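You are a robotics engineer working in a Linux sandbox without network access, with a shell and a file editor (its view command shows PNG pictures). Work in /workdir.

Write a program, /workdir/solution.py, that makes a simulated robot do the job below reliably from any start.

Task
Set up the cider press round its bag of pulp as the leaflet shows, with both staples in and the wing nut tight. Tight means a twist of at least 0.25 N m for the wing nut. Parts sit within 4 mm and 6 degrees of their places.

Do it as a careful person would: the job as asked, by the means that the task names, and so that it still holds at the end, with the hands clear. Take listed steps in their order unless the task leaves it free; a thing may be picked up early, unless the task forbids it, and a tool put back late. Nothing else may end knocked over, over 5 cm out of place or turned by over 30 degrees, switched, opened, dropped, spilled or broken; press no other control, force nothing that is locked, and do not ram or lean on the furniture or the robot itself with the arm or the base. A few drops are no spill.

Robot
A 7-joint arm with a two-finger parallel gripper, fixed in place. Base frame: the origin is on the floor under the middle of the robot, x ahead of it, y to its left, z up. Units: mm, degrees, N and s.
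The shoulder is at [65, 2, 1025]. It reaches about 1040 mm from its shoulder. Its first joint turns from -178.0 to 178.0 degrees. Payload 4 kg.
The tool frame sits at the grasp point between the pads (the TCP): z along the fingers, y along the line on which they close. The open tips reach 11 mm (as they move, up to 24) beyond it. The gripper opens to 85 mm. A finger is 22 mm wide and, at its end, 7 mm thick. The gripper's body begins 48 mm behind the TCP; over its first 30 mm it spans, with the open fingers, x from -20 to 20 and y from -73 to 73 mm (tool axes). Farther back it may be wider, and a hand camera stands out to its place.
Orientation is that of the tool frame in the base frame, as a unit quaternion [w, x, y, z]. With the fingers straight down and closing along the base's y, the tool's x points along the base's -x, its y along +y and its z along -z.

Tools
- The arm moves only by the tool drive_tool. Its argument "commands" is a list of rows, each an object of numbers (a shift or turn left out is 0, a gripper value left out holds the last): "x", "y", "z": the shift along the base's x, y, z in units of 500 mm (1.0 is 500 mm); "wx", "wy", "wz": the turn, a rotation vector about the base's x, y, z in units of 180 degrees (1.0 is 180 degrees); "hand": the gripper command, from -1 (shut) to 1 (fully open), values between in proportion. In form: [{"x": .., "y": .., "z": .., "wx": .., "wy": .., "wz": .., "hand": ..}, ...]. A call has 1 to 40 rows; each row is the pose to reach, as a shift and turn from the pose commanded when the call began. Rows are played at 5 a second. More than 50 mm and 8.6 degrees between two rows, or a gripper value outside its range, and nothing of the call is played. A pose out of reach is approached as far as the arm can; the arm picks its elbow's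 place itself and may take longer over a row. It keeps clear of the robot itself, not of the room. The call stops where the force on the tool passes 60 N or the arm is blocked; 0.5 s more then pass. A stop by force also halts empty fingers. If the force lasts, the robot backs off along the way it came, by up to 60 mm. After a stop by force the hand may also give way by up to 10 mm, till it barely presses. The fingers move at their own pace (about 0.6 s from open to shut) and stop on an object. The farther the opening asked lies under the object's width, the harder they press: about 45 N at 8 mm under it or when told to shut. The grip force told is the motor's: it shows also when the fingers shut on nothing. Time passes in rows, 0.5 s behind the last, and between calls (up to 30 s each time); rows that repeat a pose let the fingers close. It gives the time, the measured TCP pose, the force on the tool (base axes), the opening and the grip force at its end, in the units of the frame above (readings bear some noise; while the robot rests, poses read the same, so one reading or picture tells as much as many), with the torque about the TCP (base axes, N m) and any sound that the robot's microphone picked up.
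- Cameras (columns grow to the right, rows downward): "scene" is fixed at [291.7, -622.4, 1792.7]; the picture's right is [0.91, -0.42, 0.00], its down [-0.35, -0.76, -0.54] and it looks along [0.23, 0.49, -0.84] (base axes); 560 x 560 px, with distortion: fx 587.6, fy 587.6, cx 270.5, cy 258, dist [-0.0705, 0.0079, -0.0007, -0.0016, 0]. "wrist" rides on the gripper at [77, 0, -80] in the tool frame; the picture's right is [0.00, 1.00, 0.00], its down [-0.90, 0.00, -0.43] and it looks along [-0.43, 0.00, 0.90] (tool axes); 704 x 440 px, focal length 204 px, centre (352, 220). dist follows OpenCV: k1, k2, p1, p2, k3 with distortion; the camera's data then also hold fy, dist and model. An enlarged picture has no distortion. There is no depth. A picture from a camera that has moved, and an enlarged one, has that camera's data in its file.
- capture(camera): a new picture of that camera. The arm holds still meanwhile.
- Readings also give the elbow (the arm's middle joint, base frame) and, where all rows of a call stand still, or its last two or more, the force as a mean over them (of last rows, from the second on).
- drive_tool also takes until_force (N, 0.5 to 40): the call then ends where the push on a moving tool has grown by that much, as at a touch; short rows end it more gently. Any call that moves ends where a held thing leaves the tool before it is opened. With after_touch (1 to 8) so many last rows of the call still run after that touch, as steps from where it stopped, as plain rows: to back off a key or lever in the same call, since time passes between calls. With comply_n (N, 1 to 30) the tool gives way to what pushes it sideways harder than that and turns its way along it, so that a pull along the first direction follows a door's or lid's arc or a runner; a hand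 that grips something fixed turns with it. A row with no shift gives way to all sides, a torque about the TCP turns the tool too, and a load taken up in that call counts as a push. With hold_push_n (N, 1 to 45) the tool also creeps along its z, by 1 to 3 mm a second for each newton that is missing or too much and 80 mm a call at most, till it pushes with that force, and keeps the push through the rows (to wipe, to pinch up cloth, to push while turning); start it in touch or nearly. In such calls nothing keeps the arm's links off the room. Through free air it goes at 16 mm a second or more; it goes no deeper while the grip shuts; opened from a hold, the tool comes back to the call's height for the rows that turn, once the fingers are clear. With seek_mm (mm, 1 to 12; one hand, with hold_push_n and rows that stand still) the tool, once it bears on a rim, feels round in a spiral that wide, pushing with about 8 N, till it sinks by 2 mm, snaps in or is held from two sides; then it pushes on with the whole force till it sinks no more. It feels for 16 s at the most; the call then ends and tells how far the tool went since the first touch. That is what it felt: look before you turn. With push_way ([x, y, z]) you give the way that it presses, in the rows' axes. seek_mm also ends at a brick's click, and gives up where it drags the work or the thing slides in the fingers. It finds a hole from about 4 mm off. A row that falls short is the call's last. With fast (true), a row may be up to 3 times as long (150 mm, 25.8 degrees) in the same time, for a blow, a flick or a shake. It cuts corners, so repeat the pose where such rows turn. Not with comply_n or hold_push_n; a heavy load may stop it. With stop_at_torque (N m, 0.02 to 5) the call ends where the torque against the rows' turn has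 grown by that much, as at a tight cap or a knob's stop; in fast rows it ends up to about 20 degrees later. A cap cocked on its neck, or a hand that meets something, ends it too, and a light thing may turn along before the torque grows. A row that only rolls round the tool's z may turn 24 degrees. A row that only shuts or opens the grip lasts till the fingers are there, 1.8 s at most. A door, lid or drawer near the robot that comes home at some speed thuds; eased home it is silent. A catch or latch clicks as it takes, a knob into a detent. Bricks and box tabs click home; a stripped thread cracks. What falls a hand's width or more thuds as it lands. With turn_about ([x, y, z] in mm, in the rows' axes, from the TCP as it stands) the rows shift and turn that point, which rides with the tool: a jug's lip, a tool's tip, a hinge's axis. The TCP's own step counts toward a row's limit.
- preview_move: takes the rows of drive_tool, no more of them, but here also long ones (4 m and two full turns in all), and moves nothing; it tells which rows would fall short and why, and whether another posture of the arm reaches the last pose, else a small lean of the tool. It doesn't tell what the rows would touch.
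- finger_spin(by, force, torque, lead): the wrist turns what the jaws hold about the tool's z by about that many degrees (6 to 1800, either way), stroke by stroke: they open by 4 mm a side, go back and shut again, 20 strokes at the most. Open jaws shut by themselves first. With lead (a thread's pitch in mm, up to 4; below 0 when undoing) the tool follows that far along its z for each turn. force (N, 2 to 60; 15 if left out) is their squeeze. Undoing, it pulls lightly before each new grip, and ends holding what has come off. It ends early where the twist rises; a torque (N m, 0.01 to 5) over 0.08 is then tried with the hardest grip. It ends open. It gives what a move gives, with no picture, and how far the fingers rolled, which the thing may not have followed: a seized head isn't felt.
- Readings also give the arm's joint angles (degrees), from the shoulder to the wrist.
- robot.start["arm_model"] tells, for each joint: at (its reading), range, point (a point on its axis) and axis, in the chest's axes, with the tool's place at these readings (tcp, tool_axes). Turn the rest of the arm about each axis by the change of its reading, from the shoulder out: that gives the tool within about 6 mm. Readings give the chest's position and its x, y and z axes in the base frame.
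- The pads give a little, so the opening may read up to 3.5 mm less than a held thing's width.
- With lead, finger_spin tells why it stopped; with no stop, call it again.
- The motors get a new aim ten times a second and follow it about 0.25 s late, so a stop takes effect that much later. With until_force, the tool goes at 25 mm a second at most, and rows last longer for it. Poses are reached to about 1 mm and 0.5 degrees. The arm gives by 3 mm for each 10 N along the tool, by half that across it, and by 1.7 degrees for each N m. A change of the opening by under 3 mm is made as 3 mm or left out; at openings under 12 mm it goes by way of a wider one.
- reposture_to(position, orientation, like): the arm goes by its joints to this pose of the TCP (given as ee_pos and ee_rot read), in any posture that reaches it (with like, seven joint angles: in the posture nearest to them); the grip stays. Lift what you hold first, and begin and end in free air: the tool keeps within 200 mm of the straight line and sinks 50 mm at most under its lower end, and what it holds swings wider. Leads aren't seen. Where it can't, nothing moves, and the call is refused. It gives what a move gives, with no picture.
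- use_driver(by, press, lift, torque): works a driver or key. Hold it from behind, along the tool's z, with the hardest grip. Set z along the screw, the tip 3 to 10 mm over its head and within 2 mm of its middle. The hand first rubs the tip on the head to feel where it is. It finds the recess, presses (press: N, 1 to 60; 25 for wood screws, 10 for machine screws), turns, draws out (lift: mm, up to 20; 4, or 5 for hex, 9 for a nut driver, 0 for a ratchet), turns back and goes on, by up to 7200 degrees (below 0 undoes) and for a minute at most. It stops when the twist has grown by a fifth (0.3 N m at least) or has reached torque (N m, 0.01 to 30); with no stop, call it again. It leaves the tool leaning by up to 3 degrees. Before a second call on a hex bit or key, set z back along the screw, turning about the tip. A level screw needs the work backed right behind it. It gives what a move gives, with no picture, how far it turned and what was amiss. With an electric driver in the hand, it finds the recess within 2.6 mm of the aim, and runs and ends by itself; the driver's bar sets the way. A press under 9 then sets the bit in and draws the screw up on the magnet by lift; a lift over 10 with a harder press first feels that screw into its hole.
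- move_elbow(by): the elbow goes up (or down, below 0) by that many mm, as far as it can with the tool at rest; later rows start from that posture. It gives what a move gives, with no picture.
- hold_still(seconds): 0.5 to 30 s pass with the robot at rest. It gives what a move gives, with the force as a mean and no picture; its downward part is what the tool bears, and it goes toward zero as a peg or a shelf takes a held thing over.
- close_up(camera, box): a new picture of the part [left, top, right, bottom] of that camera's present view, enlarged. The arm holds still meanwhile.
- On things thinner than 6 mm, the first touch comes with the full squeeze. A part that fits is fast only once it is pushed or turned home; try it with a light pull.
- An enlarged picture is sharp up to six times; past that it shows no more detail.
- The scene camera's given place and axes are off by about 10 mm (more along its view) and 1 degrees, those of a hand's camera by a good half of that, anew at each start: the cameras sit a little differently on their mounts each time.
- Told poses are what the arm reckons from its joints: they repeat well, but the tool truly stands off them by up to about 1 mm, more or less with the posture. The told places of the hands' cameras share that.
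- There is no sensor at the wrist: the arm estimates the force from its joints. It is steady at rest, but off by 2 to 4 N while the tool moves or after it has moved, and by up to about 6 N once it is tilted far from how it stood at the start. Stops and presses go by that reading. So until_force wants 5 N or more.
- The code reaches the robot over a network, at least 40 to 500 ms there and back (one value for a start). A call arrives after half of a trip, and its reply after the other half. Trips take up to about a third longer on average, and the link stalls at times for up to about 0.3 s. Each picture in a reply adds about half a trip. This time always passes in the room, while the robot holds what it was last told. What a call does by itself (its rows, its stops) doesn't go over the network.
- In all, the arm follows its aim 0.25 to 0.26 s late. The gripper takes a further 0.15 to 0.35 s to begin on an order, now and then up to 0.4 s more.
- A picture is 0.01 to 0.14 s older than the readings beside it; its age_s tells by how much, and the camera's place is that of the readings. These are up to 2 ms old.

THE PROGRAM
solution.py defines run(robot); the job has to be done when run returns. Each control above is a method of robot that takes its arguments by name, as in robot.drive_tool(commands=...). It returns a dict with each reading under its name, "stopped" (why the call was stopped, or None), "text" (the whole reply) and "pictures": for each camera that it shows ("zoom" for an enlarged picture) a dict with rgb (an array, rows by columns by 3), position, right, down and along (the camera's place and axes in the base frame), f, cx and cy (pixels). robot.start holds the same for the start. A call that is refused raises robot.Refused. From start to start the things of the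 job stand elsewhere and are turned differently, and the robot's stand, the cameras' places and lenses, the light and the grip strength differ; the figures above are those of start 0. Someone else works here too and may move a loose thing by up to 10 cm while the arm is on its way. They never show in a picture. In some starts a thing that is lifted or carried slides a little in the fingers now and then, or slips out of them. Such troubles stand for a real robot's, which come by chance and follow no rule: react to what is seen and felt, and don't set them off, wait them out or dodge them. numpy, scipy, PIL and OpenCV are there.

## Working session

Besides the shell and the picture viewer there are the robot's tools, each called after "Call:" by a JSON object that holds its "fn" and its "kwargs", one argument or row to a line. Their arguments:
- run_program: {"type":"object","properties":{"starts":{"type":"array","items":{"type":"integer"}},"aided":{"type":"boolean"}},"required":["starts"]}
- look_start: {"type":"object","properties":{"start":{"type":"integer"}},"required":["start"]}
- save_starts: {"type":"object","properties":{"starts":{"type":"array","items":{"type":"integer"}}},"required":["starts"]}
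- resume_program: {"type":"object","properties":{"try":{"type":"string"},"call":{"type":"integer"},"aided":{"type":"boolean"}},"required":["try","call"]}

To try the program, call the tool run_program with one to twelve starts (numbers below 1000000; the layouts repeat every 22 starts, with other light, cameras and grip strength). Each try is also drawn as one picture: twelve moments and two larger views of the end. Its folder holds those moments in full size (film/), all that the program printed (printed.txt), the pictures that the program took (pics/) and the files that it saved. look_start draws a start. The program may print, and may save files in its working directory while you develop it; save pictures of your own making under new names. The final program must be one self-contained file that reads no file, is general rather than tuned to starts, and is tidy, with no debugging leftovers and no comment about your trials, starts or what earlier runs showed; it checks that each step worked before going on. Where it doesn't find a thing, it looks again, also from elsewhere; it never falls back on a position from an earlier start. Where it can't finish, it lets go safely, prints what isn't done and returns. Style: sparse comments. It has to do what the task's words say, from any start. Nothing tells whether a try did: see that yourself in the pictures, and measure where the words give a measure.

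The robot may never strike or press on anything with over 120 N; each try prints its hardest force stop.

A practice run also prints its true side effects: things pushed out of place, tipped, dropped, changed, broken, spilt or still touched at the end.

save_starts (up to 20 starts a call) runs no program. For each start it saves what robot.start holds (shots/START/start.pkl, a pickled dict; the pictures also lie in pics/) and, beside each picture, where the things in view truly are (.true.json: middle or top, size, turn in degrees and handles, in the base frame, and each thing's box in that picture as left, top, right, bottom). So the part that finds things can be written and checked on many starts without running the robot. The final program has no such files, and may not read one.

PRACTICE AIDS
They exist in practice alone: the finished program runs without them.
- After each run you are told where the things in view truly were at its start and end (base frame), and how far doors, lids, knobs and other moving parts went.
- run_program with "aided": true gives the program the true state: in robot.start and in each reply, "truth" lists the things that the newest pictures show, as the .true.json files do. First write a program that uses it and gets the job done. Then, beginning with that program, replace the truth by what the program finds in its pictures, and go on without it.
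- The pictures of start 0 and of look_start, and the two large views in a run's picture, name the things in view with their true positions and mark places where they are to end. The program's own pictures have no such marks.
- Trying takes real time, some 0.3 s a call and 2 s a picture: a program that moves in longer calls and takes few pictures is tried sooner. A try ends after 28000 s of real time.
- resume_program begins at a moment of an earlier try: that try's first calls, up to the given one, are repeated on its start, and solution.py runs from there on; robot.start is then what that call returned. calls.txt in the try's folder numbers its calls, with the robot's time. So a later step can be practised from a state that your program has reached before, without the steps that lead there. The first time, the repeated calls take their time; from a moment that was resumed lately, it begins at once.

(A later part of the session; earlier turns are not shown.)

```bash
cd /workdir/src; cat e_job.py
```

```text
# ---------------------------------------------------------------- choosing a grip

MOST_LEAN = 68


class Grip:
    """The tool's pose in a thing's frame, with the width held and the opening to come with."""

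    def __init__(self, T, width, cost, family):
        self.T, self.width, self.cost, self.family, self.opening = T, width, cost, family, width + 18


def grips_of(thing):
    """Grips from above, tilted about the closing line and, for far things, rolled out of it."""
    up, lie = thing.T[2, :3], thing.lie
    floor = (thing.kind.shape.corners @ up).min()
    rolls = (0, 8, -8, 16, -16) if thing.kind in (NOTCHED, PLAIN, NUT) or lie else (0,)
    for k, (at, axis, width, cost) in enumerate(thing.kind.grips):
        slant = abs(up @ axis)
        if slant > 0.55:
            continue
        above = unit(up - (up @ axis) * axis)
        at = at + above * max(0, floor + 9.5 + slant * (width / 2 + 12) - at @ up) / (above @ up)
        for y, tilt, roll in itertools.product((axis, -axis), range(-56, 57, 8), rolls):
            z = rotation(tilt * y) @ -above
            R = np.array([np.cross(y, z), y, z]).T @ rotation([roll, 0, 0])
            lean = np.radians(abs(tilt))
            tip = at + above * (8.5 * np.sin(lean) + 7.5 * (np.cos(lean) - 1) + abs(roll) / 8)
            yield Grip(frame(R, tip - (fingertip(width) - 7.5) * R[:, 2]), width,
                       cost + abs(tilt) / 10 + abs(roll) / 2, (thing.kind, lie, k))


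def crowding(gap, wanted):
    return np.inf if gap < 0.2 else 3 * max(0, 1 - gap / wanted) ** 2 + 3 * max(0, 1 - gap)


def room_for_hand(arm, T, opening, things, shifts):
    """The least gap between these things and the arm, with the tool at these shifts from this pose."""
    skin = hand_shape(round(opening)).skin
    return min(gap_between(arm.forearm(T), np.eye(4), things, 80) - 50,
               *(gap_between(skin, shifted(T, shift), things, 12) for shift in shifts))


def off_table(T, gap, table):
    return apply(T, hand_shape(round(gap)).corners)[:, 2].min() - table


def room_to_let_go(arm, T, width, others, table):
    if not all(arm.posture(shifted(T, up * UP)) for up in (0, 60)):
        return -np.inf
    return min(room_for_hand(arm, T, width + 7, others, np.outer((0, 20, 45, 80), UP)),
               4 * off_table(T, width + 7, table))


def leaning(kind, goal, grip, limit, table):
    """The goal, tipped as far as the hand needs to stay off the table, and by how much; None past the limit."""
    way = goal[:3, :3] @ grip.T[:3, 2]
    for lean in range(0, limit + 1, 5):
        if angle_between(way, -UP) - lean < MOST_LEAN:
            tipped = turned(goal, lean * unit(np.cross(UP, way)), apply(goal, kind.shape.middle))
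            tipped = kind.grounded(tipped, kind.bottom(goal)) if lean else goal
            if off_table(tipped @ grip.T, grip.width + 7, table) > (3 if lean < limit else 0.2):
                return tipped, lean


def strain(arm, T):
    """The cost of holding the tool like this: it grows near the joints' limits and as the wrist gets straight."""
    if (joints := arm.posture(T)) is None:
        return np.inf
    bend, roll, pitch, twist = joints[3:]
    if bend > 124 or pitch < 8:
        return np.inf
    return 0.4 * (twist / 165) ** 4 + 2 * (roll / 90) ** 2 + 2 * ramp(pitch, 35, 8) + 2 * ramp(bend, 112, 124)


def cost_of_taking(arm, thing, grip, others, table):
    """Also chooses how far the fingers open."""
    T, costs = thing.T @ grip.T, {}
    way_in = np.outer((0, 20, 45, 80), -T[:3, 2])
    for side, cost in ((9, 0), (5, 0.5), (2.5, 2)):
        opening = min(grip.width + 2 * side, 84)
        cost += crowding(off_table(T, opening, table), 2)
        for things, shifts, wanted in (([thing], way_in, 3), (others, [*way_in, way_in[-1] + 90 * UP], 10)):
            cost += crowding(room_for_hand(arm, T, opening, things, shifts), wanted) if cost < np.inf else 0
        costs[opening] = cost
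        if cost < 2 - side / 6:
            break
    grip.opening = min(costs, key=costs.get)
    return costs[grip.opening]


def plan(arm, thing, grips, goals, others, table, faults):
    """The cheapest grip that takes the thing to one of the goals (pose, cost, lean allowed): cost, grip and goal.
    Faults counts how often each family of grips has gone wrong."""
    best, kind = (np.inf, None, None), thing.kind
    for grip in sorted(grips, key=lambda g: g.cost):
        T = thing.T @ grip.T
        start = grip.cost + strain(arm, T) + 3 * faults[grip.family] ** 2
        if start > best[0] - 0.2 or start == np.inf or off_table(T, grip.width + 5, table) < 0:
            continue
        if not arm.posture(shifted(T, (60 if kind is HALF else 35) * UP)):
            continue
        ends, tippings = [], {}
        for goal, cost, limit in goals:
            if (lie := (*goal[2].round(3), limit)) not in tippings:
                tipped = leaning(kind, goal, grip, limit, table)
                tippings[lie] = tipped and (inv(goal) @ tipped[0], tipped[1])
            if tippings[lie]:
                goal, lean = goal @ tippings[lie][0], tippings[lie][1]
                ends.append((cost + lean / 5 + strain(arm, goal @ grip.T), goal))
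        ends.sort(key=lambda e: e[0])
        if ends and start + ends[0][0] < best[0]:
            start += cost_of_taking(arm, thing, grip, others, table)
            for cost, goal in ends:
                if start + cost < best[0] - 0.2:
                    cost += crowding(room_to_let_go(arm, goal @ grip.T, grip.width, others, table), 7)
                    best = min(best, (start + cost, grip, goal), key=lambda o: o[0])
    return best


def way_out(thing, others):
    """The level shift that the thing needs before it can rise clear of its neighbours."""
    def room(shift, heights):
        return min(gap_between(thing.kind.shape.skin, shifted(thing.T, shift + up * UP), others, 8) for up in heights)

    options = [np.zeros(3)] + [far * level(angle) for far in (10, 22, 40) for angle in range(0, 360, 30)]
    least = min(room(options[0], [2]), 3) - 1
    for wanted in (3, 1, -1):
        for shift in options:
            if room(shift, (10, 20, 35, 55, 75, 90)) > wanted and min(room(shift * part, [3]) for part in (0.5, 1)) > least:
                return shift
    return options[0]


# ---------------------------------------------------------------- the job

STEPS = HALF, HALF, STAPLE, STAPLE, LID, LID, NOTCHED, NOTCHED, PLAIN, PLAIN, PLATE, NUT
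REGRIP_COST = 6.5
TIGHT = 0.6  # N m
STOWED = pose(z=36)


class Job:
    def __init__(self, robot):
        self.robot, self.arm = robot, Arm(robot)
        self.mount, self.press = np.eye(4), None
        self.fixtures, self.parts, self.trodden, self.vanished = [], [], [], {}
        self.held = self.grip = self.origin = self.goal = self.lost = None
        self.repairs, self.faults = 0, collections.Counter()

    @property
    def table(self):
        return self.press.T[2, 3]

    def look(self, points=None):
        return self.arm.look(self.mount, points)

    def others(self, *but):
        return [t for t in [self.press, *self.fixtures, *self.parts] if t not in but]

    def placed(self, kind):
        return [t for t in self.parts if t.kind is kind and t.place is not None]

    def loose(self, kind=None):
        return [t for t in self.parts if t.place is None and kind in (None, t.kind)]

    def to_do(self):
        return [kind for k, kind in enumerate(STEPS) if STEPS[:k + 1].count(kind) > len(self.placed(kind))]

    def missing(self):
        known = [t.kind for t in (*self.parts, *self.fixtures, self.lost) if t]
        kinds = HALF, LEAFLET, LID, NOTCHED, PLAIN, PLATE, NUT
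        return [kind for kind in kinds for _ in range((STEPS.count(kind) or 1) - known.count(kind))]

    def empty_holders(self):
        return [t for t in self.fixtures if t.kind is HOLDER and all(part.holder is not t for part in self.parts)]

    def lies_flat(self, thing):
        return abs(thing.laid_flat(self.table) - thing.T).max() < 0.5 and thing.rest_axes()[..., 2].max() > 0.9995

    def inland(self, point):
        """How far a point lies inside the part of the table on which things have been seen to stand."""
        hull = cv2.convexHull(np.float32([*self.trodden, self.press.T[:2, 3]]))
        return cv2.pointPolygonTest(hull, point[:2].tolist(), True)

    def on_press(self, thing):
        return norm((thing.middle - self.press.middle)[:2]) < 125

    # ---- finding things

    def find_press(self):
        arm, scene = self.arm, self.robot.start['pictures']['scene']
        eye, along = np.array(scene['position']), np.array(scene['along'])
        ahead = arm.bearing(eye + along * (TABLE - eye[2]) / along[2])[0]
        for azimuth in np.clip(ahead + np.array([0, 45, -45, 90, -90, 135, -135]), -160, 160):
            arm.reposture(arm.from_polar(azimuth, 500, TABLE + 380, 0, -15))
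            search = Search([self.look()], pose(*arm.shoulder[:2], TABLE, azimuth), (280, 760, -330, 330), [])
            score, self.press = search.best(PRESS, freedom=UNCALIBRATED)
            if score > 0.15 and self.calibrate():
                return
        self.press = None
        raise Trouble('the press was not found')

    def calibrate(self):
        arm, press, sights, close_ups = self.arm, self.press, [], []
        for sideways, twist in ((20, 100), (-20, -100), (0, 0)):
            arm.go(arm.viewpoint(press.T[:3, 3] + 60 * UP, 340, sideways, 0, twist))
            view = self.look(apply(press.T, [*drum(150, 0, 40).reshape(-1, 3), 235 * UP]))
            own = Search([view], press.T, (-30, 30, -30, 30), []).best(PRESS, tries=3, freedom=UNCALIBRATED)[1]
            if own is None:
                return False
            face_press(own, view)
            sights.append((view, own))
            if twist:
                close_ups.append(self.look(apply(arm.T, box(-14, 14, -58, 58, -30, 16).reshape(-1, 3))))
        press.T = pose(*own.T[:3, 3], yaw_of(own.T))
        self.mount = calibrate(press, sights, self.mount)
        for view, own in sights:
            own.T = press.T
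            fit(own, [view], (), UNCALIBRATED)
        for view in close_ups:
            view.T = view.told @ self.mount
            score, pads = find_pads(view)
            if score > 0.6:
                sights.append((view, pads))
        self.mount = calibrate(press, sights, self.mount)
        return min(agreement(press, [view]) for view, _ in sights[:3]) > 0.45

    def look_down(self, spot, distance, size, sideways=0, twist=0):
        lean = np.interp(self.arm.bearing(spot)[1], (230, 380, 540, 760), (14, -6, -6, -24))
        self.travel(self.arm.viewpoint(spot, distance, sideways, lean, twist))
        deep, wide = size
        return self.look(apply(pose(*spot, self.arm.bearing(spot)[0]), [[-deep, 0, 0], [deep, 0, 0], [0, wide, 0], [0, -wide, 0]]))

    def look_round(self, point, size, height=None):
        """Yields views of the table round this point, from one side after another."""
        spot = np.append(point[:2], height or self.table + 60 * (norm((point - self.press.middle)[:2]) < 150))
        for sideways, twist in ((0, 0), (20, 60), (-20, -60)):
            yield self.look_down(spot, 400, size, sideways, twist)

    def take_stock(self, views, patch, limits):
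        """Forgets standing parts that these views show to be gone, and searches them for what is missing."""
        for thing in [t for t in self.loose() if t.lie == 0 and self.lies_flat(t)]:
            showing = [v for v in views if v.shows(thing, self.others(thing))]
            if showing and confirm(thing, showing, self.others(thing)) < FOUND:
                self.parts.remove(thing)
                self.vanished[thing.kind] = thing
        search = Search(views, patch, limits, self.others())
        for kind in self.missing():
            score, thing = search.best(kind)
            shoved = thing and kind in self.vanished and norm(thing.middle - self.vanished[kind].middle) < 40
            if score > (0.3 if shoved else FOUND):
                self.vanished.pop(kind, None)
                (self.fixtures if kind is LEAFLET else self.parts).append(thing)
                self.trodden.append(thing.middle[:2])
                search.cover([thing])

    def survey(self, aside=0):
        azimuth, radius = self.arm.bearing(self.press.T[:3, 3])
        patch = pose(*self.arm.shoulder[:2], self.table, azimuth)
        views = [self.look_down(apply(patch, (radius + out) * level(turn + aside)), 440, (200, 290))
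                 for turn, out in ((36, -10), (0, -30), (-36, -10), (-38, 220), (-12, 220), (12, 220), (38, 220))]
        self.take_stock(views, patch, (100, 980, -780, 780))

    def find_holders(self):
        """The staples stand in their holders, to either side in front of the press."""
        for side in (1, -1):
            spot, views = self.press.T @ pose(-118, side * 180), []
            if any(t.kind is HOLDER and side * apply(inv(self.press.T), t.middle)[1] > 0 for t in self.fixtures):
                continue
            for view, far in zip(self.look_round(spot[:3, 3], (140, 170)), (40, 80, 140)):
                views.append(view)
                score, holder = Search(views, spot, (-far, far, -far, far), self.others()).best(HOLDER)
                if score > FOUND + 0.13 / len(views):
                    self.fixtures.append(holder)
                    self.parts.append(Thing(STAPLE, holder.T @ STOWED, holder))
                    self.trodden.append(holder.middle[:2])
                    break

    def hunt(self, kind, point, likely):
        """The lost part, if it is seen near this point and a closer look bears that out; and the views."""
        views, tried = list(self.look_round(point, (160, 190))), []
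        patch, limits = pose(*point[:2], self.table), (-170, 170, -170, 170)
        self.take_stock(views, patch, limits)
        things = [Thing(kind, T) for T in likely if norm((T[:3, 3] - point)[:2]) < 220]
        found = [(confirm(thing, views, self.others(), ON_PRESS), thing) for thing in things]
        if kind is not STAPLE:
            found.append(Search(views, patch, limits, self.others()).best(kind))
        hunt = Hunt(views, patch[:3, 3], self.others())
        for tilts in ([(0, 0, 0)], [(25, 0, 0), (-25, 0, 0), (0, 25, 0), (0, -25, 0)]):
            found = sorted(found + hunt.candidates(kind, tilts), key=lambda f: -f[0])
            if found[0][0] > 0.58:
                break
        best = FOUND + 0.06, None
        for score, thing in found:
            if score > 0.3 and best[0] < 0.6 and len(tried) < 4 and all(norm(thing.middle - other) > 10 for other in tried):
                tried.append(thing.middle)
                close = list(self.look_round(thing.middle, [kind.shape.radius + 30] * 2, thing.middle[2]))
                flat = Thing(kind, thing.laid_flat(self.table))
                flat_score = 0 if kind is STAPLE and thing.lie == 0 else confirm(flat, close, self.others())
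                if max(score := confirm(thing, close, self.others(), ASKEW), flat_score) > best[0]:
< truncated lines 304-520 >
..., others, 45) for up in (2, 16, 30))
                     for far in (0, 15, 35, 60)]
            end = thing.middle + 60 * way
            if min(rooms) < min(rooms[0], 3) - 1 or self.inland(end) < min(self.inland(thing.middle), 0):
                continue
            line = points[abs(points @ np.cross(UP, way)) < 12]
            for sideways, inward, twist in itertools.product((0, 30, -30), (0, -25, -35, -45, 25), range(-90, 90, 45)):
                R = arm.from_polar(azimuth, 0, 0, sideways, inward, twist)[:3, :3]
                overhang = max(0, R[:, 2] @ way / R[2, 2]) * (line[:, 2] - line[:, 2].min())
                T = frame(R, thing.middle + way * ((line @ way - overhang).min() - 18) - fingertip(0) * R[:, 2])
                T = shifted(T, (2.5 - off_table(T, 0, height)) * UP)
                cost = abs(arm.bearing(end)[1] - 540) / 4 - rooms[-1] + np.hypot(sideways, inward) / 4
                pushes.append((cost + strain(arm, T) + strain(arm, shifted(T, 75 * way)), T, way))
        for cost, T, way in sorted(pushes, key=lambda p: p[0]):
            way_in = np.outer((0, 20, 45, 80), -T[:3, 2])
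            if (cost < np.inf and room_for_hand(arm, T, 0, [thing], way_in) > 1.5
                    and room_for_hand(arm, T, 0, others, [*way_in, *np.outer((25, 50, 75), way)]) > 3):
                break
        else:
            raise DeadEnd(f'the {thing.kind.name} is out of reach')
        self.travel(arm.pulled_in(shifted(T, way_in[-1])), gap=0)
        self.lose(thing)
        if not self.ease(T) or norm((T - arm.T)[:3, 3]) < 3:
            self.ease(shifted(arm.T, 75 * way), force=12)
        self.go(shifted(arm.T, 4 * UP - 6 * way), arm.pulled_in(shifted(arm.T, way_in[-1])), step=12)

    def grasp(self, thing, grip):
        """Brings the fingers round the part, looking twice on the way, and shuts them."""
        arm, mark = self.arm, thing.holder or thing
        freedom = ON_TABLE if self.lies_flat(mark) else MEASURED
        for near in (False, True):
            view, before = self.look(mark.bounds(15 if near else 40)), mark.middle
            if confirm(mark, [view], self.others(mark, thing), freedom) < FOUND or near and norm(mark.middle - before) > 6:
                raise Moved(f'the {thing.kind.name} is not where it was')
            if thing.holder:
                thing.T = mark.T @ STOWED @ pose(yaw=180 * (thing.T[:3, 0] @ mark.T[:3, 0] < 0))
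            T = thing.T @ grip.T
            if not near:
                self.go(arm.pulled_in(shifted(T, -70 * T[:3, 2])))
            if norm((T - arm.T)[:3, 3]) > 1.2 and self.ease(T, force=10) and norm((T - arm.T)[:3, 3]) > 3:
                raise Trouble(f'the fingers met something by the {thing.kind.name}')
        if abs(arm.fingers(0) - grip.width + 1) > 5:
            raise Trouble(f'the fingers did not close on the {thing.kind.name}')

    def take(self, thing, grip):
        arm, T, self.grip = self.arm, thing.T @ grip.T, grip
        self.travel(arm.pulled_in(shifted(T, -95 * T[:3, 2])), gap=grip.opening)
        try:
            self.grasp(thing, grip)
        except Trouble as trouble:
            self.faults[grip.family] += not isinstance(trouble, Moved)
            self.lose(thing)
            raise
        grip.T = inv(thing.T) @ arm.T
        self.held, self.origin = thing, thing.T
        seated = thing.holder or self.on_press(thing) and thing.lie == 0
        shift = np.zeros(3) if seated else way_out(thing, self.others(thing))
        T, thing.holder = shifted(arm.T, shift), None
        if shift.any():
            self.ease(shifted(arm.T, 3 * UP), shifted(T, 3 * UP), force=15)
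        self.go(arm.pulled_in(shifted(T, 50 * UP)), step=15)

    def inspect_hold(self, points=()):
        """Measures how the thing sits in the fingers; returns the view."""
        thing = self.held
        view = self.look([*thing.bounds(15), *points])
        thing.T = view.tool @ inv(self.grip.T)
        if fit_held(thing, view) < 0.4:
            raise Trouble(f'the {thing.kind.name} is not seen in the fingers')
        self.grip.T = inv(thing.T) @ view.tool
        return view

    def seat(self, kind, goal):
        """The goal, moved onto the two holes or notches that take this kind of part."""
        if kind is STAPLE:
            points = np.array([apply(half.T, [11, y, 102]) for half in self.placed(HALF) for y in (-90.1, 90.1)])
        elif kind is PLAIN:
            points = np.array([apply(block.T, [x, 0, 20]) for block in self.placed(NOTCHED) for x in (-24, 24)])
        else:
            return goal
        one, two = points[np.argsort(norm(points - goal[:3, 3], axis=1))[:2]]
        askew = wrap(np.degrees(np.arctan2(*(one - two)[1::-1])) - yaw_of(goal), 180)
        return pose(*(one + two)[:2] / 2, goal[2, 3], yaw_of(goal) + askew * (0.5 if kind is STAPLE else 0.8))

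    def bring(self, goal):
        """Lines the held part up over its place; returns the shift by which the press is seen from there."""
        arm, kind = self.arm, self.held.kind
        far, near = np.outer(kind.aside, unit((apply(goal, kind.shape.middle) - self.press.T[:3, 3]) * [1, 1, 0]))
        self.carry(shifted(goal @ self.grip.T, far + kind.entry * UP))
        self.inspect_hold()
        if room_to_let_go(arm, goal @ self.grip.T, self.grip.width - 3, self.others(self.held), self.table) < -3:
            raise Trouble(f'the {kind.name} sits badly in the fingers')
        entry = shifted(self.seat(kind, goal) @ self.grip.T, near + kind.entry * UP)
        way_in = [shifted(entry, part * (far - near)) for part in (1, 0.5, 0)]
        rise = max(arm.T[2, 3], entry[2, 3], *(self.clear_height(T, 2) for T in way_in)) - entry[2, 3]
        if self.ease(shifted(way_in[0], rise * UP), shifted(entry, rise * UP), entry, step=8):
            raise Trouble(f'the {kind.name} met something on its way down')
        view = self.inspect_hold(apply(goal, drum(70, 0, 0, n=8)[0]))
        shift = self.drift(view)
        for block in self.placed(NOTCHED) if kind is PLAIN else ():
            score, seen = self.refit(block, [view], shift)
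            block.T = seen.T if score > 0.55 else block.T
        return shift

    def lower(self, goal):
        """Lets the held part down to this pose, feeling for the way in where it catches."""
        arm, kind, T = self.arm, self.held.kind, goal @ self.grip.T
        slack = 14 if kind is STAPLE else 3
        self.ease(shifted(T, kind.entry * UP), shifted(T, -min(slack + 2, 10) * UP), force=7, step=2.5)
        if arm.T[2, 3] > T[2, 3] + slack and kind in (STAPLE, PLATE):
            arm.play([arm.T] * 3, hold_push_n=12, seek_mm=5, push_way=[0, 0, -1])
            self.check_hold()
        if arm.T[2, 3] > T[2, 3] + slack:
            raise Trouble(f'the {kind.name} did not go down into its place')

    def hook_in(self, seat, goal):
        """Dips the plain block's outer edge into both notches, draws them into line, levels it and centres it."""
        arm, out = self.arm, unit((goal[:3, 3] - self.press.T[:3, 3]) * [1, 1, 0])
        S, T = seat @ self.grip.T, goal @ self.grip.T
        leant = turned(S, 12 * np.cross(UP, out), seat[:3, 3] + 12 * out)
        stops = [(leant, -1.5, PLAIN.entry), (leant, -1.5, 2.5), *[(leant, 2, 2.5)] * 2, *[(S, 2, 2.5)] * 2,
                 *[(T, 2, 1.5)] * 2, *[(T, -1, 1.5)] * 3, (T, 0, 1.5), (T, 0, -5)]
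        for _ in range(2):
            self.ease(*(shifted(at, aside * out + high * UP) for at, aside, high in stops), force=7, step=2)
            if arm.T[2, 3] < T[2, 3] + 3 and norm(rotvec(arm.T @ inv(T))) < 3:
                return
            self.go(shifted(arm.T, 10 * UP))
        raise Trouble('the plain block did not go down into its notches')

    def set_in_place(self, goal):
        thing, kind = self.held, self.held.kind
        shift = self.bring(goal)
        seat = self.seat(kind, goal)
        if kind is NUT:
            self.screw_down(shifted(seat, shift) @ self.grip.T)
            self.release()
            thing.place = 0
            return
        if kind is PLAIN:
            self.hook_in(shifted(seat, shift), shifted(seat := goal, shift))
        else:
            self.lower(shifted(seat, shift))
        self.release()
        thing.T = seat
        self.check_press([self.look(apply(self.press.T, drum(105, 120, 180).reshape(-1, 3)))], thing)
        if thing.place is None:
            raise Trouble(f'the {kind.name} is not in its place')

    def set_aside(self, rest):
        arm, thing, kind = self.arm, self.held, self.held.kind
        holder = next((t for t in self.empty_holders() if norm((t.T @ STOWED - rest)[:3, 3]) < 5), None)
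        self.carry(shifted(rest @ self.grip.T, 50 * UP))
        if holder:
            self.inspect_hold()
            self.ease(shifted(rest @ self.grip.T, kind.entry * UP))
            before = holder.T
            confirm(holder, [self.inspect_hold(holder.bounds(10))], self.others(holder))
            self.lower(rest := holder.T @ inv(before) @ rest)
        else:
            try:
                self.inspect_hold()
            except Trouble:
                thing.T = arm.T @ inv(self.grip.T)
            T = rest @ self.grip.T
            self.ease(shifted(T, 25 * UP), shifted(T, -8 * UP), force=7, step=4)
        standing = angle_between(rest[:3, 2], UP) < 1
        self.release(UP if standing else -arm.T[:3, 2])
        thing.T, thing.holder = rest, holder
        if standing:
            self.faults.clear()
        else:
            self.faults[self.grip.family] += 1
            self.lose(thing)

    def release(self, way=UP):
        arm, self.held = self.arm, None
        arm.fingers(max(self.grip.width + 7, 15))
        self.go(shifted(arm.T, 25 * way), step=8)
        self.go(arm.pulled_in(shifted(arm.T, 60 * way)))

    # ---- the wing nut

    def screw_down(self, seated):
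        """Sets the nut on the spindle and runs it down in half turns till it is tight."""
        arm, heights = self.arm, []
        self.ease(shifted(seated, NUT.entry * UP), seated, force=6, step=2)
        for _ in range(40):
            by = max(arm.polar(arm.T)[5] + 90, 30)
            stopped = arm.move(turned(arm.T, -by / 2 * UP), turned(arm.T, -by * UP), hold_push_n=6, stop_at_torque=0.3)
            self.check_hold()
            heights.append(arm.T[2, 3] - seated[2, 3])
            if stopped and heights[-1] < 5 and self.tighten():
                return
            if len(heights) > 5 and heights[-1] > heights[-6] - 2:
                break
            if arm.polar(arm.T)[5] < -20:
                self.regrip_nut()
        raise Trouble('the wing nut does not run down the spindle')

    def regrip_nut(self):
        arm, T = self.arm, self.arm.T
        above = shifted(T, 42 * UP)
        arm.fingers(50)
        arm.go(above, turned(above, 90 * UP), turned(above, 180 * UP))
        self.ease(turned(T, 180 * UP))
        arm.fingers(0)
        self.check_hold()

    def tighten(self):
        """Turns on by small steps, letting the fingers come up against the wings; tells whether the nut is tight."""
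        arm = self.arm
        while abs(arm.joints[6]) < 165 and arm.polar(arm.T)[5] > -170:
            if arm.play([turned(arm.T, -angle * UP) for angle in (1, 2, 3, 4, 4)]):
                break
            if arm.torque[2] > TIGHT and arm.resting_torque()[2] > TIGHT:
                return True
        return False

    # ---- the whole job

    def back_off(self):
        """Leaves whatever went wrong the way the hand came."""
        arm = self.arm
        if not self.held and self.grip:
            arm.fingers(max(arm.gap, self.grip.opening))
        if arm.T[2, 3] < self.aloft(arm.T)[2, 3] - 10:
            if self.held:
                self.ease(arm.pulled_in(shifted(arm.T, 60 * UP)), force=20, step=12)
            else:
                arm.move(arm.pulled_in(shifted(arm.T, -70 * arm.T[:3, 2])), step=12)

    def put_down(self):
        """Sets the held part on a free spot or, failing that, back where it was taken from."""
        if thing := self.held:
            rests = [(cost + crowding(room_to_let_go(self.arm, rest @ self.grip.T, self.grip.width, self.others(thing),
                                                     self.table), 7), rest)
                     for lie in {0, Thing(thing.kind, self.origin).lie} for rest, cost, _ in self.rests(thing, lie)
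                     if leaning(thing.kind, rest, self.grip, 0, self.table)]
            self.set_aside(min([(1e3, self.origin), *rests], key=lambda r: r[0])[1])

    def advance(self, kind, failures):
        """Makes one move toward having a part of this kind in its place."""
        goal, self.goal = self.goal, None
        if self.held and goal is not None:
            return self.set_in_place(goal)
        self.put_down()
        if not self.lost and not self.loose(kind):
            self.lost = self.vanished.pop(kind, None)
        if self.lost:
            return self.find_lost()
        if not self.loose(kind):
            self.find_holders() if kind is STAPLE else self.survey((9, -9, 0)[failures % 3])
        grip, goal, thing, final = self.choose(kind)
        if grip is None:
            return self.nudge(thing)
        self.goal = goal if final else None
        self.take(thing, grip)
        self.set_in_place(goal) if final else self.set_aside(goal)

    def work(self):
        """Fits part after part, trying afresh after every trouble."""
        left, failures, moves = len(STEPS), 0, 0
        while self.to_do():
            if len(self.to_do()) < left:
                left, failures, moves, self.repairs = len(self.to_do()), 0, 0, 0
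                self.faults.clear()
            if (moves := moves + 1) > 40:
                raise DeadEnd('it takes too many moves')
            try:
                self.advance(self.to_do()[0], failures)
            except Trouble as trouble:
                if isinstance(trouble, DeadEnd) or (failures := failures + 1) > 12:
                    raise
                with contextlib.suppress(Trouble):
                    self.back_off()

    def withdraw(self):
        """Lets go of whatever is held, on a free spot if it can, and lifts the hand clear."""
        for step in (self.back_off, self.put_down, self.let_go, self.rise):
            with contextlib.suppress(Trouble):
                step()

    def let_go(self):
        if self.held:
            self.ease(shifted(self.arm.T, (self.table - self.arm.T[2, 3]) * UP))
            self.release()

    def rise(self):
        self.go(self.aloft(self.arm.T))


def run(robot):
    job = Job(robot)
    try:
        job.find_press()
        job.survey()
        job.find_holders()
        job.work()
        job.rise()
    except Trouble as why:
        if job.press:
            job.withdraw()
        print(f'Stopped: {why}. Not fitted:', ', '.join(kind.name for kind in job.to_do()) or 'nothing')
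```

```bash
cd /workdir/src; sed -n 300,525p e_job.py
```

```text
                close = list(self.look_round(thing.middle, [kind.shape.radius + 30] * 2, thing.middle[2]))
                flat = Thing(kind, thing.laid_flat(self.table))
                flat_score = 0 if kind is STAPLE and thing.lie == 0 else confirm(flat, close, self.others())
                if max(score := confirm(thing, close, self.others(), ASKEW), flat_score) > best[0]:
                    best = max(score, flat_score), flat if flat_score > score - 0.1 else thing
        return best[1], views

    def find_lost(self):
        """Looks for the part that fell or was moved, first where it was last, then round about."""
        kind, point = self.lost.kind, self.lost.middle
        holders = self.empty_holders() if kind is STAPLE else []
        likely = [shifted(goal, 12 * (kind is NUT) * UP) for goal in self.goals(kind) if yaw_of(goal) >= 0 or kind.period == 360]
        around = sorted((point + 190 * level(angle) for angle in range(0, 360, 60)), key=lambda p: -self.inland(p))
        for spot in [point, *(p for p in around if self.inland(p) > -130 and self.arm.bearing(p)[1] > 260)]:
            thing, views = self.hunt(kind, spot, likely + [holder.T @ STOWED for holder in holders])
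            if thing:
                break
        self.lost = None
        if not thing:
            raise (DeadEnd if kind is STAPLE else Trouble)(f'the {kind.name} is lost')
        self.parts.append(thing)
        for holder in holders:
            if norm((holder.T @ STOWED - thing.T)[:3, 3] / [7, 7, 26]) < 1 and thing.T[2, 2] > 0.97:
                thing.T, thing.holder = holder.T @ STOWED, holder
        if norm((point - self.press.middle)[:2]) < 200 or self.on_press(thing):
            self.check_press(views, thing)

    # ---- checking the press

    def drift(self, view):
        return drift([self.press, *self.placed(HALF)], view, self.others())

    def refit(self, thing, views, shift):
        """Measures a part on the press in views that show the press shifted by this much: score and part as seen."""
        best, others = (0, thing), self.others(thing)
        freedoms = [END_ON] if thing.kind is STAPLE else [ON_PRESS, ASKEW, ((0, 0, 8, 24, 24, 0), ASKEW[1])][:len(views)]
        for freedom in freedoms:
            seen = Thing(thing.kind, shifted(thing.T, shift))
            score = fit(seen, views, others, freedom)
            if score > best[0] + 0.03:
                best = score, Thing(thing.kind, shifted(seen.T, -shift))
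        return best

    def place_of(self, thing):
        """Which of its kind's places the thing is in, if any; one that was set right often may be farther off."""
        kind, slack = thing.kind, 0.25 * min(self.repairs, 4)
        for k, place in enumerate(kind.places):
            own = inv(self.press.T @ place) @ thing.T
            off = apply(own, kind.shape.middle) - kind.shape.middle
            turn = max(angle_between(own[:3, 2], UP), abs(wrap(yaw_of(own), kind.period)) if kind not in (PLATE, NUT) else 0)
            if norm(off[:2]) < 2.6 + slack and -9 < off[2] < 3 + slack and turn < 4.5 + slack:
                return k

    def check_press(self, views, newcomer):
        """Measures the parts that lie open on the press anew; what one view leaves in doubt is settled from three sides."""
        shift = np.mean([self.drift(view) for view in views], axis=0)
        for thing in [t for t in self.parts if t is newcomer or t.place is not None and t.kind in (NOTCHED, PLAIN)]:
            showing = [v for v in views if thing is newcomer or v.shows(thing, self.others(thing))]
            if not showing or not self.on_press(thing):
                continue
            score, seen = self.refit(thing, showing, shift)
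            if len(views) == 1 and (score < (0.42 if thing.kind is STAPLE else 0.55) or self.place_of(seen) is None):
                return self.check_press(list(self.look_round(self.press.middle, (130, 130), self.table + 150)), newcomer)
            if score < 0.4:
                self.lose(thing)
                raise Trouble(f'the {thing.kind.name} is not seen on the press')
            thing.T, thing.place = seen.T, self.place_of(seen)
            self.repairs += thing.place is None

    def lose(self, thing):
        self.parts.remove(thing)
        self.lost = thing

    # ---- moving

    def aloft(self, T):
        """This pose, raised and drawn in so that the hand and its load pass over everything."""
        points = hand_shape(40).corners
        if self.held:
            points = np.vstack([points, apply(inv(self.grip.T), self.held.kind.shape.corners)])
        rise = self.table + SPINDLE_TOP + 28 - apply(T, points)[:, 2].min()
        return self.arm.pulled_in(shifted(T, max(0, rise) * UP), self.arm.bearing(self.press.T[:3, 3])[1] + 110)

    def go(self, *goals, **options):
        try:
            self.arm.go(*goals, **options)
        finally:
            self.check_hold()

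    def travel(self, goal, **options):
        arm = self.arm
        self.unwind(goal, 48)
        self.go(self.aloft(arm.T), self.aloft(goal), goal, **options)

    def unwind(self, goal, limit):
        """Raises a sagging elbow and, if the joints have still strayed past the limit, takes a new posture."""
        arm = self.arm
        if abs(arm.joints[2]) > 35:
            with contextlib.suppress(Trouble):
                arm.call('move_elbow', by=250)
        if arm.contortion > limit:
            arm.move(arm.pulled_in(shifted(self.aloft(arm.T), 50 * UP)))
            for T in (goal, arm.from_polar(arm.bearing(arm.T[:3, 3])[0], 480, self.table + 380)):
                with contextlib.suppress(Trouble):
                    arm.reposture(arm.pulled_in(shifted(self.aloft(T), 50 * UP)))
                    break
        self.check_hold()

    def clear_height(self, T, margin):
        """The least height for the tool, at this spot and turn, from which on hand and load keep clear of everything."""
        points = np.vstack([hand_shape(round(self.grip.width)).skin, apply(inv(self.grip.T), self.held.kind.shape.skin)])
        T, others = shifted(T, (self.table - apply(T, points)[:, 2].min()) * UP), self.others(self.held)
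        floor = 120 if len(self.placed(HALF)) + (self.held.kind is HALF) < 2 else 70
        rise = SPINDLE_TOP + 28
        while rise > floor and (room := gap_between(points, shifted(T, (rise - 6) * UP), others, 80) - margin) > 0:
            rise -= max(room, 6)
        return T[2, 3] + max(rise, floor)

    def carry(self, goal):
        """Takes the held part to above this pose, no higher than the things on the way demand."""
        arm = self.arm
        self.unwind(goal, 75)
        route = [arm.T, *arm.leg(arm.T, goal, 30, 7.5)]
        needs = maximum_filter1d([self.clear_height(T, 20) for T in route], 3)
        needs[[0, -1]] = np.maximum(needs[[0, -1]], [arm.T[2, 3], goal[2, 3]])
        steps = np.arange(len(route))
        heights = (needs - 30 * abs(steps - steps[:, None])).max(1)
        self.go(*(arm.pulled_in(shifted(T, (z - T[2, 3]) * UP)) for T, z in zip(route, heights)), step=48, turn=8.3)

    def ease(self, *goals, force=8, step=6):
        """A slow move that ends at a touch; tells whether it did."""
        stopped = self.arm.move(*goals, step=step, turn=3, until_force=force)
        self.check_hold()
        return bool(stopped)

    def check_hold(self):
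        if self.held:
            thing, thing.T = self.held, self.arm.T @ inv(self.grip.T)
            if self.arm.gap < 0.4 * self.grip.width or 'left the tool' in (self.arm.stopped or ''):
                self.held = None
                self.lose(thing)
                raise Trouble(f'the {thing.kind.name} left the fingers')

    # ---- choosing what to take and where to

    def plan(self, thing, goals, square=False):
        grips = [grip for grip in grips_of(thing) if not square or grip.cost == 0]
        return plan(self.arm, thing, grips, goals, self.others(thing), self.table, self.faults)

    def goals(self, kind):
        taken = [t.place for t in self.placed(kind)]
        turns = range(0, 360, 30 if kind in (PLATE, NUT) else kind.period)
        return [self.press.T @ place @ pose(yaw=turn) for k, place in enumerate(kind.places) if k not in taken for turn in turns]

    def rests(self, thing, lie, count=5):
        """Free poses in which the part can lie that way, among the spots where parts have been seen to stand."""
        kind, others = thing.kind, self.others(thing)
        if kind is STAPLE and lie == 0:
            return [(holder.T @ STOWED @ pose(yaw=yaw), 0, 0) for holder in self.empty_holders() for yaw in (0, 180)]
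        azimuth, spots = self.arm.bearing(self.press.T[:3, 3])[0], []
        column = np.linspace([0, 0, 10], [0, 0, 130], 7)
        for radius, turn in itertools.product(range(400, 680, 25), range(-66, 67, 3)):
            spot = pose(*(self.arm.shoulder + radius * level(azimuth + turn))[:2], self.table)
            inside = self.inland(spot[:3, 3])
            if inside > 0:
                spots.append((norm(spot[:2, 3] - thing.middle[:2]) / 1000 + abs(radius - 540) / 300
                              - gap_between(column, spot, others, 85) / 20 - min(inside, 40) / 40, spot))
        apart = []
        for cost, spot in sorted(spots, key=lambda s: s[0]):
            if all(norm(spot - other) > 65 for _, other in apart):
                apart.append((cost, spot))
        rests = [(spot @ pose(yaw=yaw) @ kind.rests[lie], cost - apart[0][0], 0 if lie else kind.righting)
                 for cost, spot in apart[:count] for yaw in range(0, 360, 30 if kind is STAPLE else 45)]
        return [rest for rest in rests if gap_between(kind.shape.skin, rest[0], others) > 8]

    def next_move(self, thing):
        """The best way to bring a part on: to its place if it is upright, else to a better way of lying."""
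        goals = [(rest, cost + 2 * REGRIP_COST * (lie > 0), lean) for lie in range(thing.lie)
                 for rest, cost, lean in self.rests(thing, lie)]
        if thing.lie == 0:
            ways = [(norm(apply(goal, thing.kind.shape.middle) - thing.middle), goal) for goal in self.goals(thing.kind)]
            goals = [(goal, min(way - min(w for w, _ in ways), 60) / 120, 0) for way, goal in ways]
        return self.plan(thing, goals, square=thing.kind is NUT and thing.lie == 0)

    def relay(self, thing):
        """A move to a rest from which the part is easier to take."""
        before, rests = thing.T, []
        for rest, cost, lean in self.rests(thing, thing.lie, 25):
            thing.T = rest
            if len(rests) < 16 and (onward := self.next_move(thing)[0]) < (np.inf if thing.lie else 3.5):
                rests.append((rest, cost + onward / 3, lean))
        thing.T = before
        cost, grip, rest = self.plan(thing, rests)
        return cost / 4 + REGRIP_COST, grip, rest

    def choose(self, kind):
        """The grip (None if there is none), the goal, the part, and whether the goal is its place or a rest on the way."""
        above = [t for t in self.parts if self.on_press(t) and STEPS.index(t.kind) > STEPS.index(kind) and kind is not STAPLE]
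        if above:
            thing = max(above, key=lambda t: t.middle[2])
            thing.place = None
            cost, grip, rest = self.plan(thing, self.rests(thing, 0))
            options = [(cost, grip, rest, thing, False)]
        else:
            things = [t for t in self.loose(kind) if self.on_press(t)] or self.loose(kind)
            options = [(*self.next_move(t), t, t.lie == 0) for t in things]
            if all(cost > (REGRIP_COST if final else 1e3) for cost, *_, final in options):
                options += [(*self.relay(t), t, False) for t in things if not t.holder]
        if not options:
            raise Trouble(f'no {kind.name} is in sight')
        return min(options, key=lambda o: o[0])[1:]

    # ---- taking and setting down

    def nudge(self, thing):
        """Pushes a part that cannot be gripped where it lies toward free room, with the shut fingers."""
        arm, others, skin, pushes = self.arm, self.others(thing), thing.kind.shape.skin, []
        azimuth, height = arm.bearing(thing.middle)[0], thing.kind.bottom(thing.T)
        points = apply(thing.T, skin) - thing.middle
        for way in map(level, range(0, 360, 20)):
            rooms = [min(gap_between(skin, shifted(thing.T, far * way + up * UP), others, 45) for up in (2, 16, 30))
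                     for far in (0, 15, 35, 60)]
            end = thing.middle + 60 * way
            if min(rooms) < min(rooms[0], 3) - 1 or self.inland(end) < min(self.inland(thing.middle), 0):
                continue
            line = points[abs(points @ np.cross(UP, way)) < 12]
```

```bash
cd /workdir; ls runs | tail -40; cat dev/hook.py; cat dev/v.sh; cat dev/tr.sh; cat dev/build.py
```

```text
020_start1
020_start4
020_start5
020_start9
021_start1
021_start14
021_start4
021_start9
022_start10
022_start12
022_start2
022_start20
023_start14
023_start40
023_start41
023_start42
023_start43
023_start45
023_start47
023_start51
023_start55
023_start57
023_start59
023_start9
024_start14
024_start40
024_start45
024_start9
025_start60
025_start61
025_start66
025_start68
025_start70
025_start71
025_start72
025_start74
025_start76
025_start78
025_start80
025_start9
import pickle as _pk, time as _tm, traceback as _tb, sys as _sys
_LINES = []; _print0 = print
def print(*a):
    _LINES.append(' '.join(map(str, a)))
np.set_printoptions(suppress=True, precision=1, linewidth=200)
_LOG = []; _JOB = []; _TRUTH = []
_KN = {'basket half': HALF, 'locking staple': STAPLE, 'half lid': LID, 'notched block': NOTCHED, 'plain block': PLAIN, 'pressure plate': PLATE, 'wing nut': NUT}
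def _who():
    return '/'.join(f.name for f in _tb.extract_stack()[:-2] if f.name in Job.__dict__ and f.name not in ('look', '_w'))[-40:]
def _state():
    j = _JOB[0]
    return [(t.kind.name, t.T.copy()) for t in j.others() if t is not None]
class _Robot:
    def __init__(s, r): s._r = r; s.start = r.start; s.Refused = r.Refused; s.n = 0
    def __getattr__(s, name):
        def call(**kw):
            if _LOG and _LOG[-1][3] is None: _LOG[-1][3] = _state(); _LOG[-1][2] = _JOB[0].mount
            rep = getattr(s._r, name)(**kw); s.n += 1
            if rep.get('pictures'):
                pic = dict(list(rep['pictures'].values())[0])
                _LOG.append([pic, _JOB[0].arm.gap, None, None, f'{s.n} {_who()}', rep.get('truth')])
                print(f'#{s.n} pic{len(_LOG) - 1} {_who()}')
            else:
                extra = {k: v for k, v in kw.items() if k not in ('commands', 'position', 'orientation', 'like')}
                lines = [l for l in rep['text'].split('\n') if not any(l.startswith(k) for k in ('time', 'ee_', 'contact_f', 'torque', 'finger_gap', 'gripper_f', 'joint a', 'elbow', 'chest', 'truth', 'joints allow', 'stopped in'))]
                print(f"#{s.n} t{rep['time']:.0f} {_who()} n{len(kw.get('commands', []))} {extra or ''} p{np.array(rep['ee_pos'])} F{np.array(rep['contact_force'])} M{rep['torque']} gap {rep['finger_gap']} gf {rep['gripper_force']} q{np.array(rep['joint angles']).round().astype(int)} {(rep['stopped'] or '')[:110]} {' '.join(lines)[:300]}")
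            return rep
        return call
_fit0 = fit
def fit(thing, views, others=(), freedom=ON_TABLE, axes=np.eye(3)):
    T0 = thing.T; m0 = thing.middle; q = _fit0(thing, views, others, freedom, axes)
    if _sys._getframe(1).f_code.co_name not in ('best', 'face_press', 'find_pads', 'settle'):
        print(f'   fit {thing.kind.name} {q:.2f} moved {(thing.middle - m0) @ axes} {rotvec(thing.T @ inv(T0)) @ axes} at {thing.middle} yaw {yaw_of(thing.T):.1f} tilt {angle_between(thing.T[:3, 2], UP):.1f}')
    return q
_drift0 = drift
def drift(*a):
    d = _drift0(*a); print('   drift', d); return d
_plan0 = plan
def plan(arm, thing, *a):
    t = _tm.process_time(); r = _plan0(arm, thing, *a)
    print(f'   plan {thing.kind.name} {thing.middle} cost {r[0]:.2f}', r[1] and (r[1].T[:3, 3], r[1].opening, arm.polar(thing.T @ r[1].T), arm.polar(r[2] @ r[1].T)), f'{_tm.process_time() - t:.1f}s'); return r
_best0 = Search.best
def _best(s, kind, *a, **k):
    r = _best0(s, kind, *a, **k); print(f'   search {kind.name} {r[0]:.2f}', r[1] and (r[1].middle, round(yaw_of(r[1].T), 1))); return r
Search.best = _best
_hb0 = Hunt.candidates
def _tru(kind):
    return [(t['centre'], t['yaw'], t.get('tilt')) for t in (_LOG[-1][5] or []) if _KN.get(t['name']) is kind]
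def _hb(s, kind, *a):
    t = _tm.process_time(); r = _hb0(s, kind, *a)
    print(f'   hunt {kind.name}', '; '.join(f'{q:.2f} {x.middle.round()} lie {x.lie}' for q, x in sorted(r, key=lambda f: -f[0])[:3]), f'{_tm.process_time() - t:.0f}s', 'TRUE', _tru(kind)); return r
Hunt.candidates = _hb
_init0 = Job.__init__
def _init(s, robot):
    _JOB[:] = [s]; _init0(s, robot)
Job.__init__ = _init
_tinit = Trouble.__init__
def _ti(s, *a):
    print('!! TROUBLE', *a); _tinit(s, *a)
Trouble.__init__ = _ti
_run0 = run
def run(robot):
    _LOG.clear(); _LINES.clear(); t = _tm.process_time()
    try:
        _run0(_Robot(robot))
    except Exception:
        print('!! CRASH', _tb.format_exc()[-700:])
    finally:
        if _LOG and _LOG[-1][3] is None: _LOG[-1][3] = _state(); _LOG[-1][2] = _JOB[0].mount
        for e in _LOG: e[0]['rgb'] = cv2.imencode('.jpg', e[0]['rgb'], [1, 97])[1]
        _pk.dump(_LOG, open('log.pkl', 'wb'))
        j = _JOB[0]
        print('mount', j.mount[:3, 3], rotvec(j.mount), 'press', j.press and (j.press.T[:3, 3], yaw_of(j.press.T)), 'cpu', round(_tm.process_time() - t))
        open('log.txt', 'w').write('\n'.join(_LINES) + '\n')
        n = 0; out = []
        for l in _LINES:
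            if l.startswith('#'): n = l.split()[0]
            if l.startswith(('!!', 'Stopped')) and 'held thing left' not in l and 'INJECT' not in l: out.append(f"{n} {l.replace('!! TROUBLE the ', '')[:(48, 700)['CRASH' in l]]}")
        _print0("; ".join([o for o in out if "CRASH" in o] if "_drill" in globals() else out[:6] + out[6:][-2:]), f'[{len(out)} troubles]')
#!/bin/bash
# v.sh RUN FROM [TO]: short view of a run's prints
f=$(ls -d /workdir/runs/$1*|head -1)/log.txt
awk -v a=${2:-0} -v b=${3:-99999} '/^#/{n=substr($1,2)+0} n>=a&&n<=b' $f | sed -e 's/fit_part.//' -e 's/np.float64//g' -e 's/array//g' -e "s/until_force/uf/" -e 's/ mean force.*//' -e 's/stopped in row/STOP/' -e 's/the force on the tool changed.*/touch/' -e 's/  */ /g' -e 's/\[ /[/g' | cut -c1-${W:-210}
#!/bin/bash
# tr.sh RUN FROM TO: troubles, hunts and plans only
f=$(ls -d /workdir/runs/$1*|head -1)/log.txt
awk -v a=${2:-0} -v b=${3:-99999} '/^#/{n=substr($1,2)+0} n>=a&&n<=b&&/^(!!|===|   hunt)/{print n, $0}' $f | grep -v "held thing left" | sed -e 's/!! TROUBLE the /! /' -e 's/  */ /g' -e 's/\[ /[/g' -e 's/\.0\b//g' -e 's/\. / /g' -e 's/\.\]/]/g' | cut -c1-${W:-200}
import sys,glob
mods=sorted(glob.glob('/workdir/src/[a-e]_*.py'))
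src=''.join(open(m).read() for m in mods)
open('/workdir/dev/sol.py','w').write(src)
if len(sys.argv)>1:
    open('/workdir/solution.py','w').write(src+''.join('\n\n'+open(f).read() for f in sys.argv[1:] if f!='final'))
```

```bash
cd /workdir/dev; W=260 ./v.sh 025_start60 280 305; ls ../runs/025_start60; grep -il "leant" ../runs/02[3-5]*/* 2>/dev/null
```

```text
#280 pic94 ance/find_lost/hunt/look_round/look_down
#281 t686 t/hunt/look_round/look_down/travel/go/go n22 p[563.9 -103.9 1079.3] F[-2. 1.4 -1.2] M[-0.18, -0.23, 0.08] gap 30.8 gf 0.1 q[20 31 36 66 3 86 -76] 
#282 pic95 ance/find_lost/hunt/look_round/look_down
 fit notched block 0.85 moved [0. 0.1 -0. ] [0. 0. -0.7] at [548.1 -251.1 795.9] yaw 169.4 tilt 90.0
 fit notched block 0.80 moved [0. 0.1 -0.4] [-0.1 0.1 -0.6] at [548.1 -251.1 795.7] yaw -168.1 tilt 89.9
 plan notched block [548.1 -251.1 795.9] cost 5.23 (([-42.4, 0. , 18.7]), 42, ([-27.8, 547.3, 838.3, 15.3, -4.8, -107.3]), ([-23.3, 563.8, 775.4, -59.5, 23.7, -111.7])) 0.2s
#283 t688 work/advance/take/travel/unwind n0 {'by': 250} p[563.9 -104.1 1078.9] F[-2.7 -0.3 0.1] M[0.05, -0.25, 0.08] gap 30.8 gf 0.1 q[14 30 25 66 9 86 -80] out of reach, approached as far as the arm can: row 1 hardest press of base, trunk or arm so far: 63 N
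#284 t692 work/advance/take/travel/go/go n16 p[526.5 -273.8 929.5] F[-0.8 -0.8 0.2] M[0.16, -0.01, -0.09] gap 42.0 gf 0.1 q[-25 37 25 82 -33 68 -76] hardest press of base, trunk or arm so far: 63 N stops so far: 1
#285 pic96 work/advance/take/grasp
 fit notched block 0.87 moved [0.4 0.5 -0. ] [0. 0. -0.2] at [548.5 -250.6 795.9] yaw 162.3 tilt 90.0
#286 t693 work/advance/take/grasp/go/go n2 p[531.1 -268.9 905.4] F[-1.2 -2.9 -0.4] M[0.51, -0.21, -0.22] gap 42.0 gf 0.1 q[-24 38 24 84 -34 65 -75] hardest press of base, trunk or arm so far: 63 N stops so far: 1
#287 t697 work/advance/take/grasp/ease n15 {'uf': 10} p[545.6 -255.5 838.1] F[-1.7 1.1 -2.8] M[-0.01, -0.23, -0.21] gap 42.0 gf 0.0 q[-24 44 22 87 -38 56 -72] hardest press of base, trunk or arm so far: 63 N stops so far: 1
#288 pic97 work/advance/take/grasp
 fit notched block 0.91 moved [0.2 -0.4 -0. ] [0. 0. 0.5] at [548.7 -251. 795.9] yaw 155.1 tilt 90.0
#289 t699 work/advance/take/grasp n4 p[545.6 -255.6 838.2] F[-1.6 1. -2.8] M[-0.02, -0.25, -0.18] gap 24.1 gf 25.3 q[-24 44 22 87 -38 56 -72] 
#290 t701 work/advance/take/go/go n7 p[545.3 -255.8 888.4] F[-2.6 -2.6 -2. ] M[0.68, -0.4, -0.11] gap 24.1 gf 26.3 q[-23 40 24 84 -35 62 -76] hardest press of base, trunk or arm so far: 63 N stops so far: 1
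#291 t705 work/advance/set_aside/carry/go/go n15 p[578.3 -223.8 849.2] F[-0.7 0. -2.3] M[0.09, 0.25, 0.04] gap 24.1 gf 26.2 q[7 84 48 28 6 110 -117] hardest press of base, trunk or arm so far: 63 N stops so far: 1
#292 pic98 work/advance/set_aside/inspect_hold
 fit notched block 0.89 moved [0.1 -0.1 0.2] [-0. -0.2 -0. ] at [548.4 -252.4 836.7] yaw -135.1 tilt 10.3
 fit notched block 0.89 moved [0.1 -0. 0.2] [-0. -0.2 -0. ] at [548.4 -252.4 836.7] yaw -135.1 tilt 10.3
#293 t710 work/advance/set_aside/ease n27 {'uf': 7} p[587.3 -221.1 806.7] F[-1.3 1.3 -1.5] M[-0.11, -0.04, 0.25] gap 24.1 gf 25.4 q[6 89 47 23 4 110 -121] STOP 20: the arm was blocked (forearm on something outside); the commanded pose is now the measured the f
#294 t712 work/advance/set_aside/release n4 p[587.5 -220.9 807. ] F[-1. 1.5 -0.9] M[-0.07, -0.04, 0.25] gap 31.1 gf 0.0 q[6 89 47 23 4 110 -121] 
#295 t713 work/advance/set_aside/release/go/go n7 p[599. -209.5 818.9] F[-2.4 0. 0.2] M[0.17, -0.06, 0.1] gap 31.1 gf 0.1 q[5 89 47 17 4 114 -121] STOP 5: the arm was blocked (forearm on something outside); the commanded pose is now the measured o the forearm 
!! TROUBLE the arm was stopped on its way (STOP 5: the arm was blocked (forearm on something outside); the commanded pose is now the measured one)
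#296 t715 work/back_off n4 p[600.2 -208.6 819. ] F[-1.7 -0.1 -0.5] M[0.18, -0.02, 0.06] gap 42.0 gf 0.1 q[5 89 47 17 4 114 -121] 
#297 t718 work/back_off n10 p[575.9 -145.1 851.9] F[-0.5 -0.8 -0.7] M[0.23, -0.02, -0.22] gap 42.0 gf 0.0 q[15 81 46 35 4 110 -123] the forearm leant on something, up to 5 N hardest press of base, trunk or arm so far: 64 N stops so far: 3
 plan notched block [558.1 -249.7 793.1] cost 1.12 (([-27.4, 0. , 30.6]), 42, ([-24.4, 564.4, 815.9, -0.5, -1.4, 69.4]), ([8.3, 537.6, 908.5, -11.4, 1.8, 81.7])) 0.2s
#298 t720 work/advance/take/travel/unwind n0 {'by': 250} p[576.2 -145. 852.2] F[-1.2 2.1 -0.8] M[-0.12, 0.12, 0.25] gap 42.0 gf 0.0 q[8 78 16 34 29 113 -133] out of reach, approached as far as the arm can: row 1 hardest press of base, trunk or arm so far: 64 N
#299 t728 work/advance/take/travel/go/go n40 p[572.6 -231.5 909.2] F[-0.4 -2.6 -0.5] M[0.58, -0.2, -0.09] gap 42.0 gf 0.0 q[-44 45 -38 74 29 69 49] hardest press of base, trunk or arm so far: 64 N stops so far: 3
#300 pic99 work/advance/take/grasp
 fit notched block 0.07 moved [0.7 -3. -0. ] [-0.1 -0. -1.5] at [558.8 -252.7 793.1] yaw -136.1 tilt 11.6
!! TROUBLE the notched block is not where it was
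#301 t730 work/back_off n4 p[572.7 -231.3 909.5] F[-0.4 -2.6 -0.4] M[0.56, -0.2, -0.08] gap 42.0 gf 0.3 q[-44 45 -38 74 29 69 49] 
#302 t733 work/back_off n9 p[571.9 -230.1 980.2] F[-0.3 0.1 0.8] M[0.03, 0.01, -0.3] gap 42.0 gf 0.0 q[-43 42 -39 67 26 78 52] hardest press of base, trunk or arm so far: 64 N stops so far: 3
#303 t734 /hunt/look_round/look_down/travel/unwind n0 {'by': 250} p[571.8 -230.1 979.9] F[-0.8 0.2 0.1] M[0.13, -0.19, -0.19] gap 42.0 gf 0.0 q[-36 38 -23 67 15 76 59] out of reach, approached as far as the arm can: row 1 hardest press of base, trunk or arm so
#304 t738 t/hunt/look_round/look_down/travel/go/go n15 p[488.7 -215.1 1049.9] F[-1.8 -0.7 -1.8] M[0.31, -0.39, -0.01] gap 42.0 gf 0.0 q[-33 19 -8 84 3 70 -3] 
#305 pic100 ance/find_lost/hunt/look_round/look_down
calls.txt
film
film.png
log.pkl
log.txt
pics
printed.txt
solution.py
../runs/023_start14/solution.py
../runs/023_start40/solution.py
../runs/023_start41/solution.py
../runs/023_start42/solution.py
../runs/023_start43/solution.py
../runs/023_start45/solution.py
../runs/023_start47/solution.py
../runs/023_start51/solution.py
../runs/023_start55/solution.py
../runs/023_start57/solution.py
../runs/023_start59/solution.py
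../runs/023_start9/solution.py
../runs/024_start14/solution.py
../runs/024_start40/solution.py
../runs/024_start45/solution.py
../runs/024_start9/solution.py
../runs/025_start60/log.txt
../runs/025_start60/solution.py
../runs/025_start61/solution.py
../runs/025_start66/solution.py
../runs/025_start68/solution.py
../runs/025_start70/solution.py
../runs/025_start71/solution.py
../runs/025_start72/solution.py
../runs/025_start74/solution.py
../runs/025_start76/solution.py
../runs/025_start78/solution.py
../runs/025_start80/solution.py
../runs/025_start9/solution.py
```

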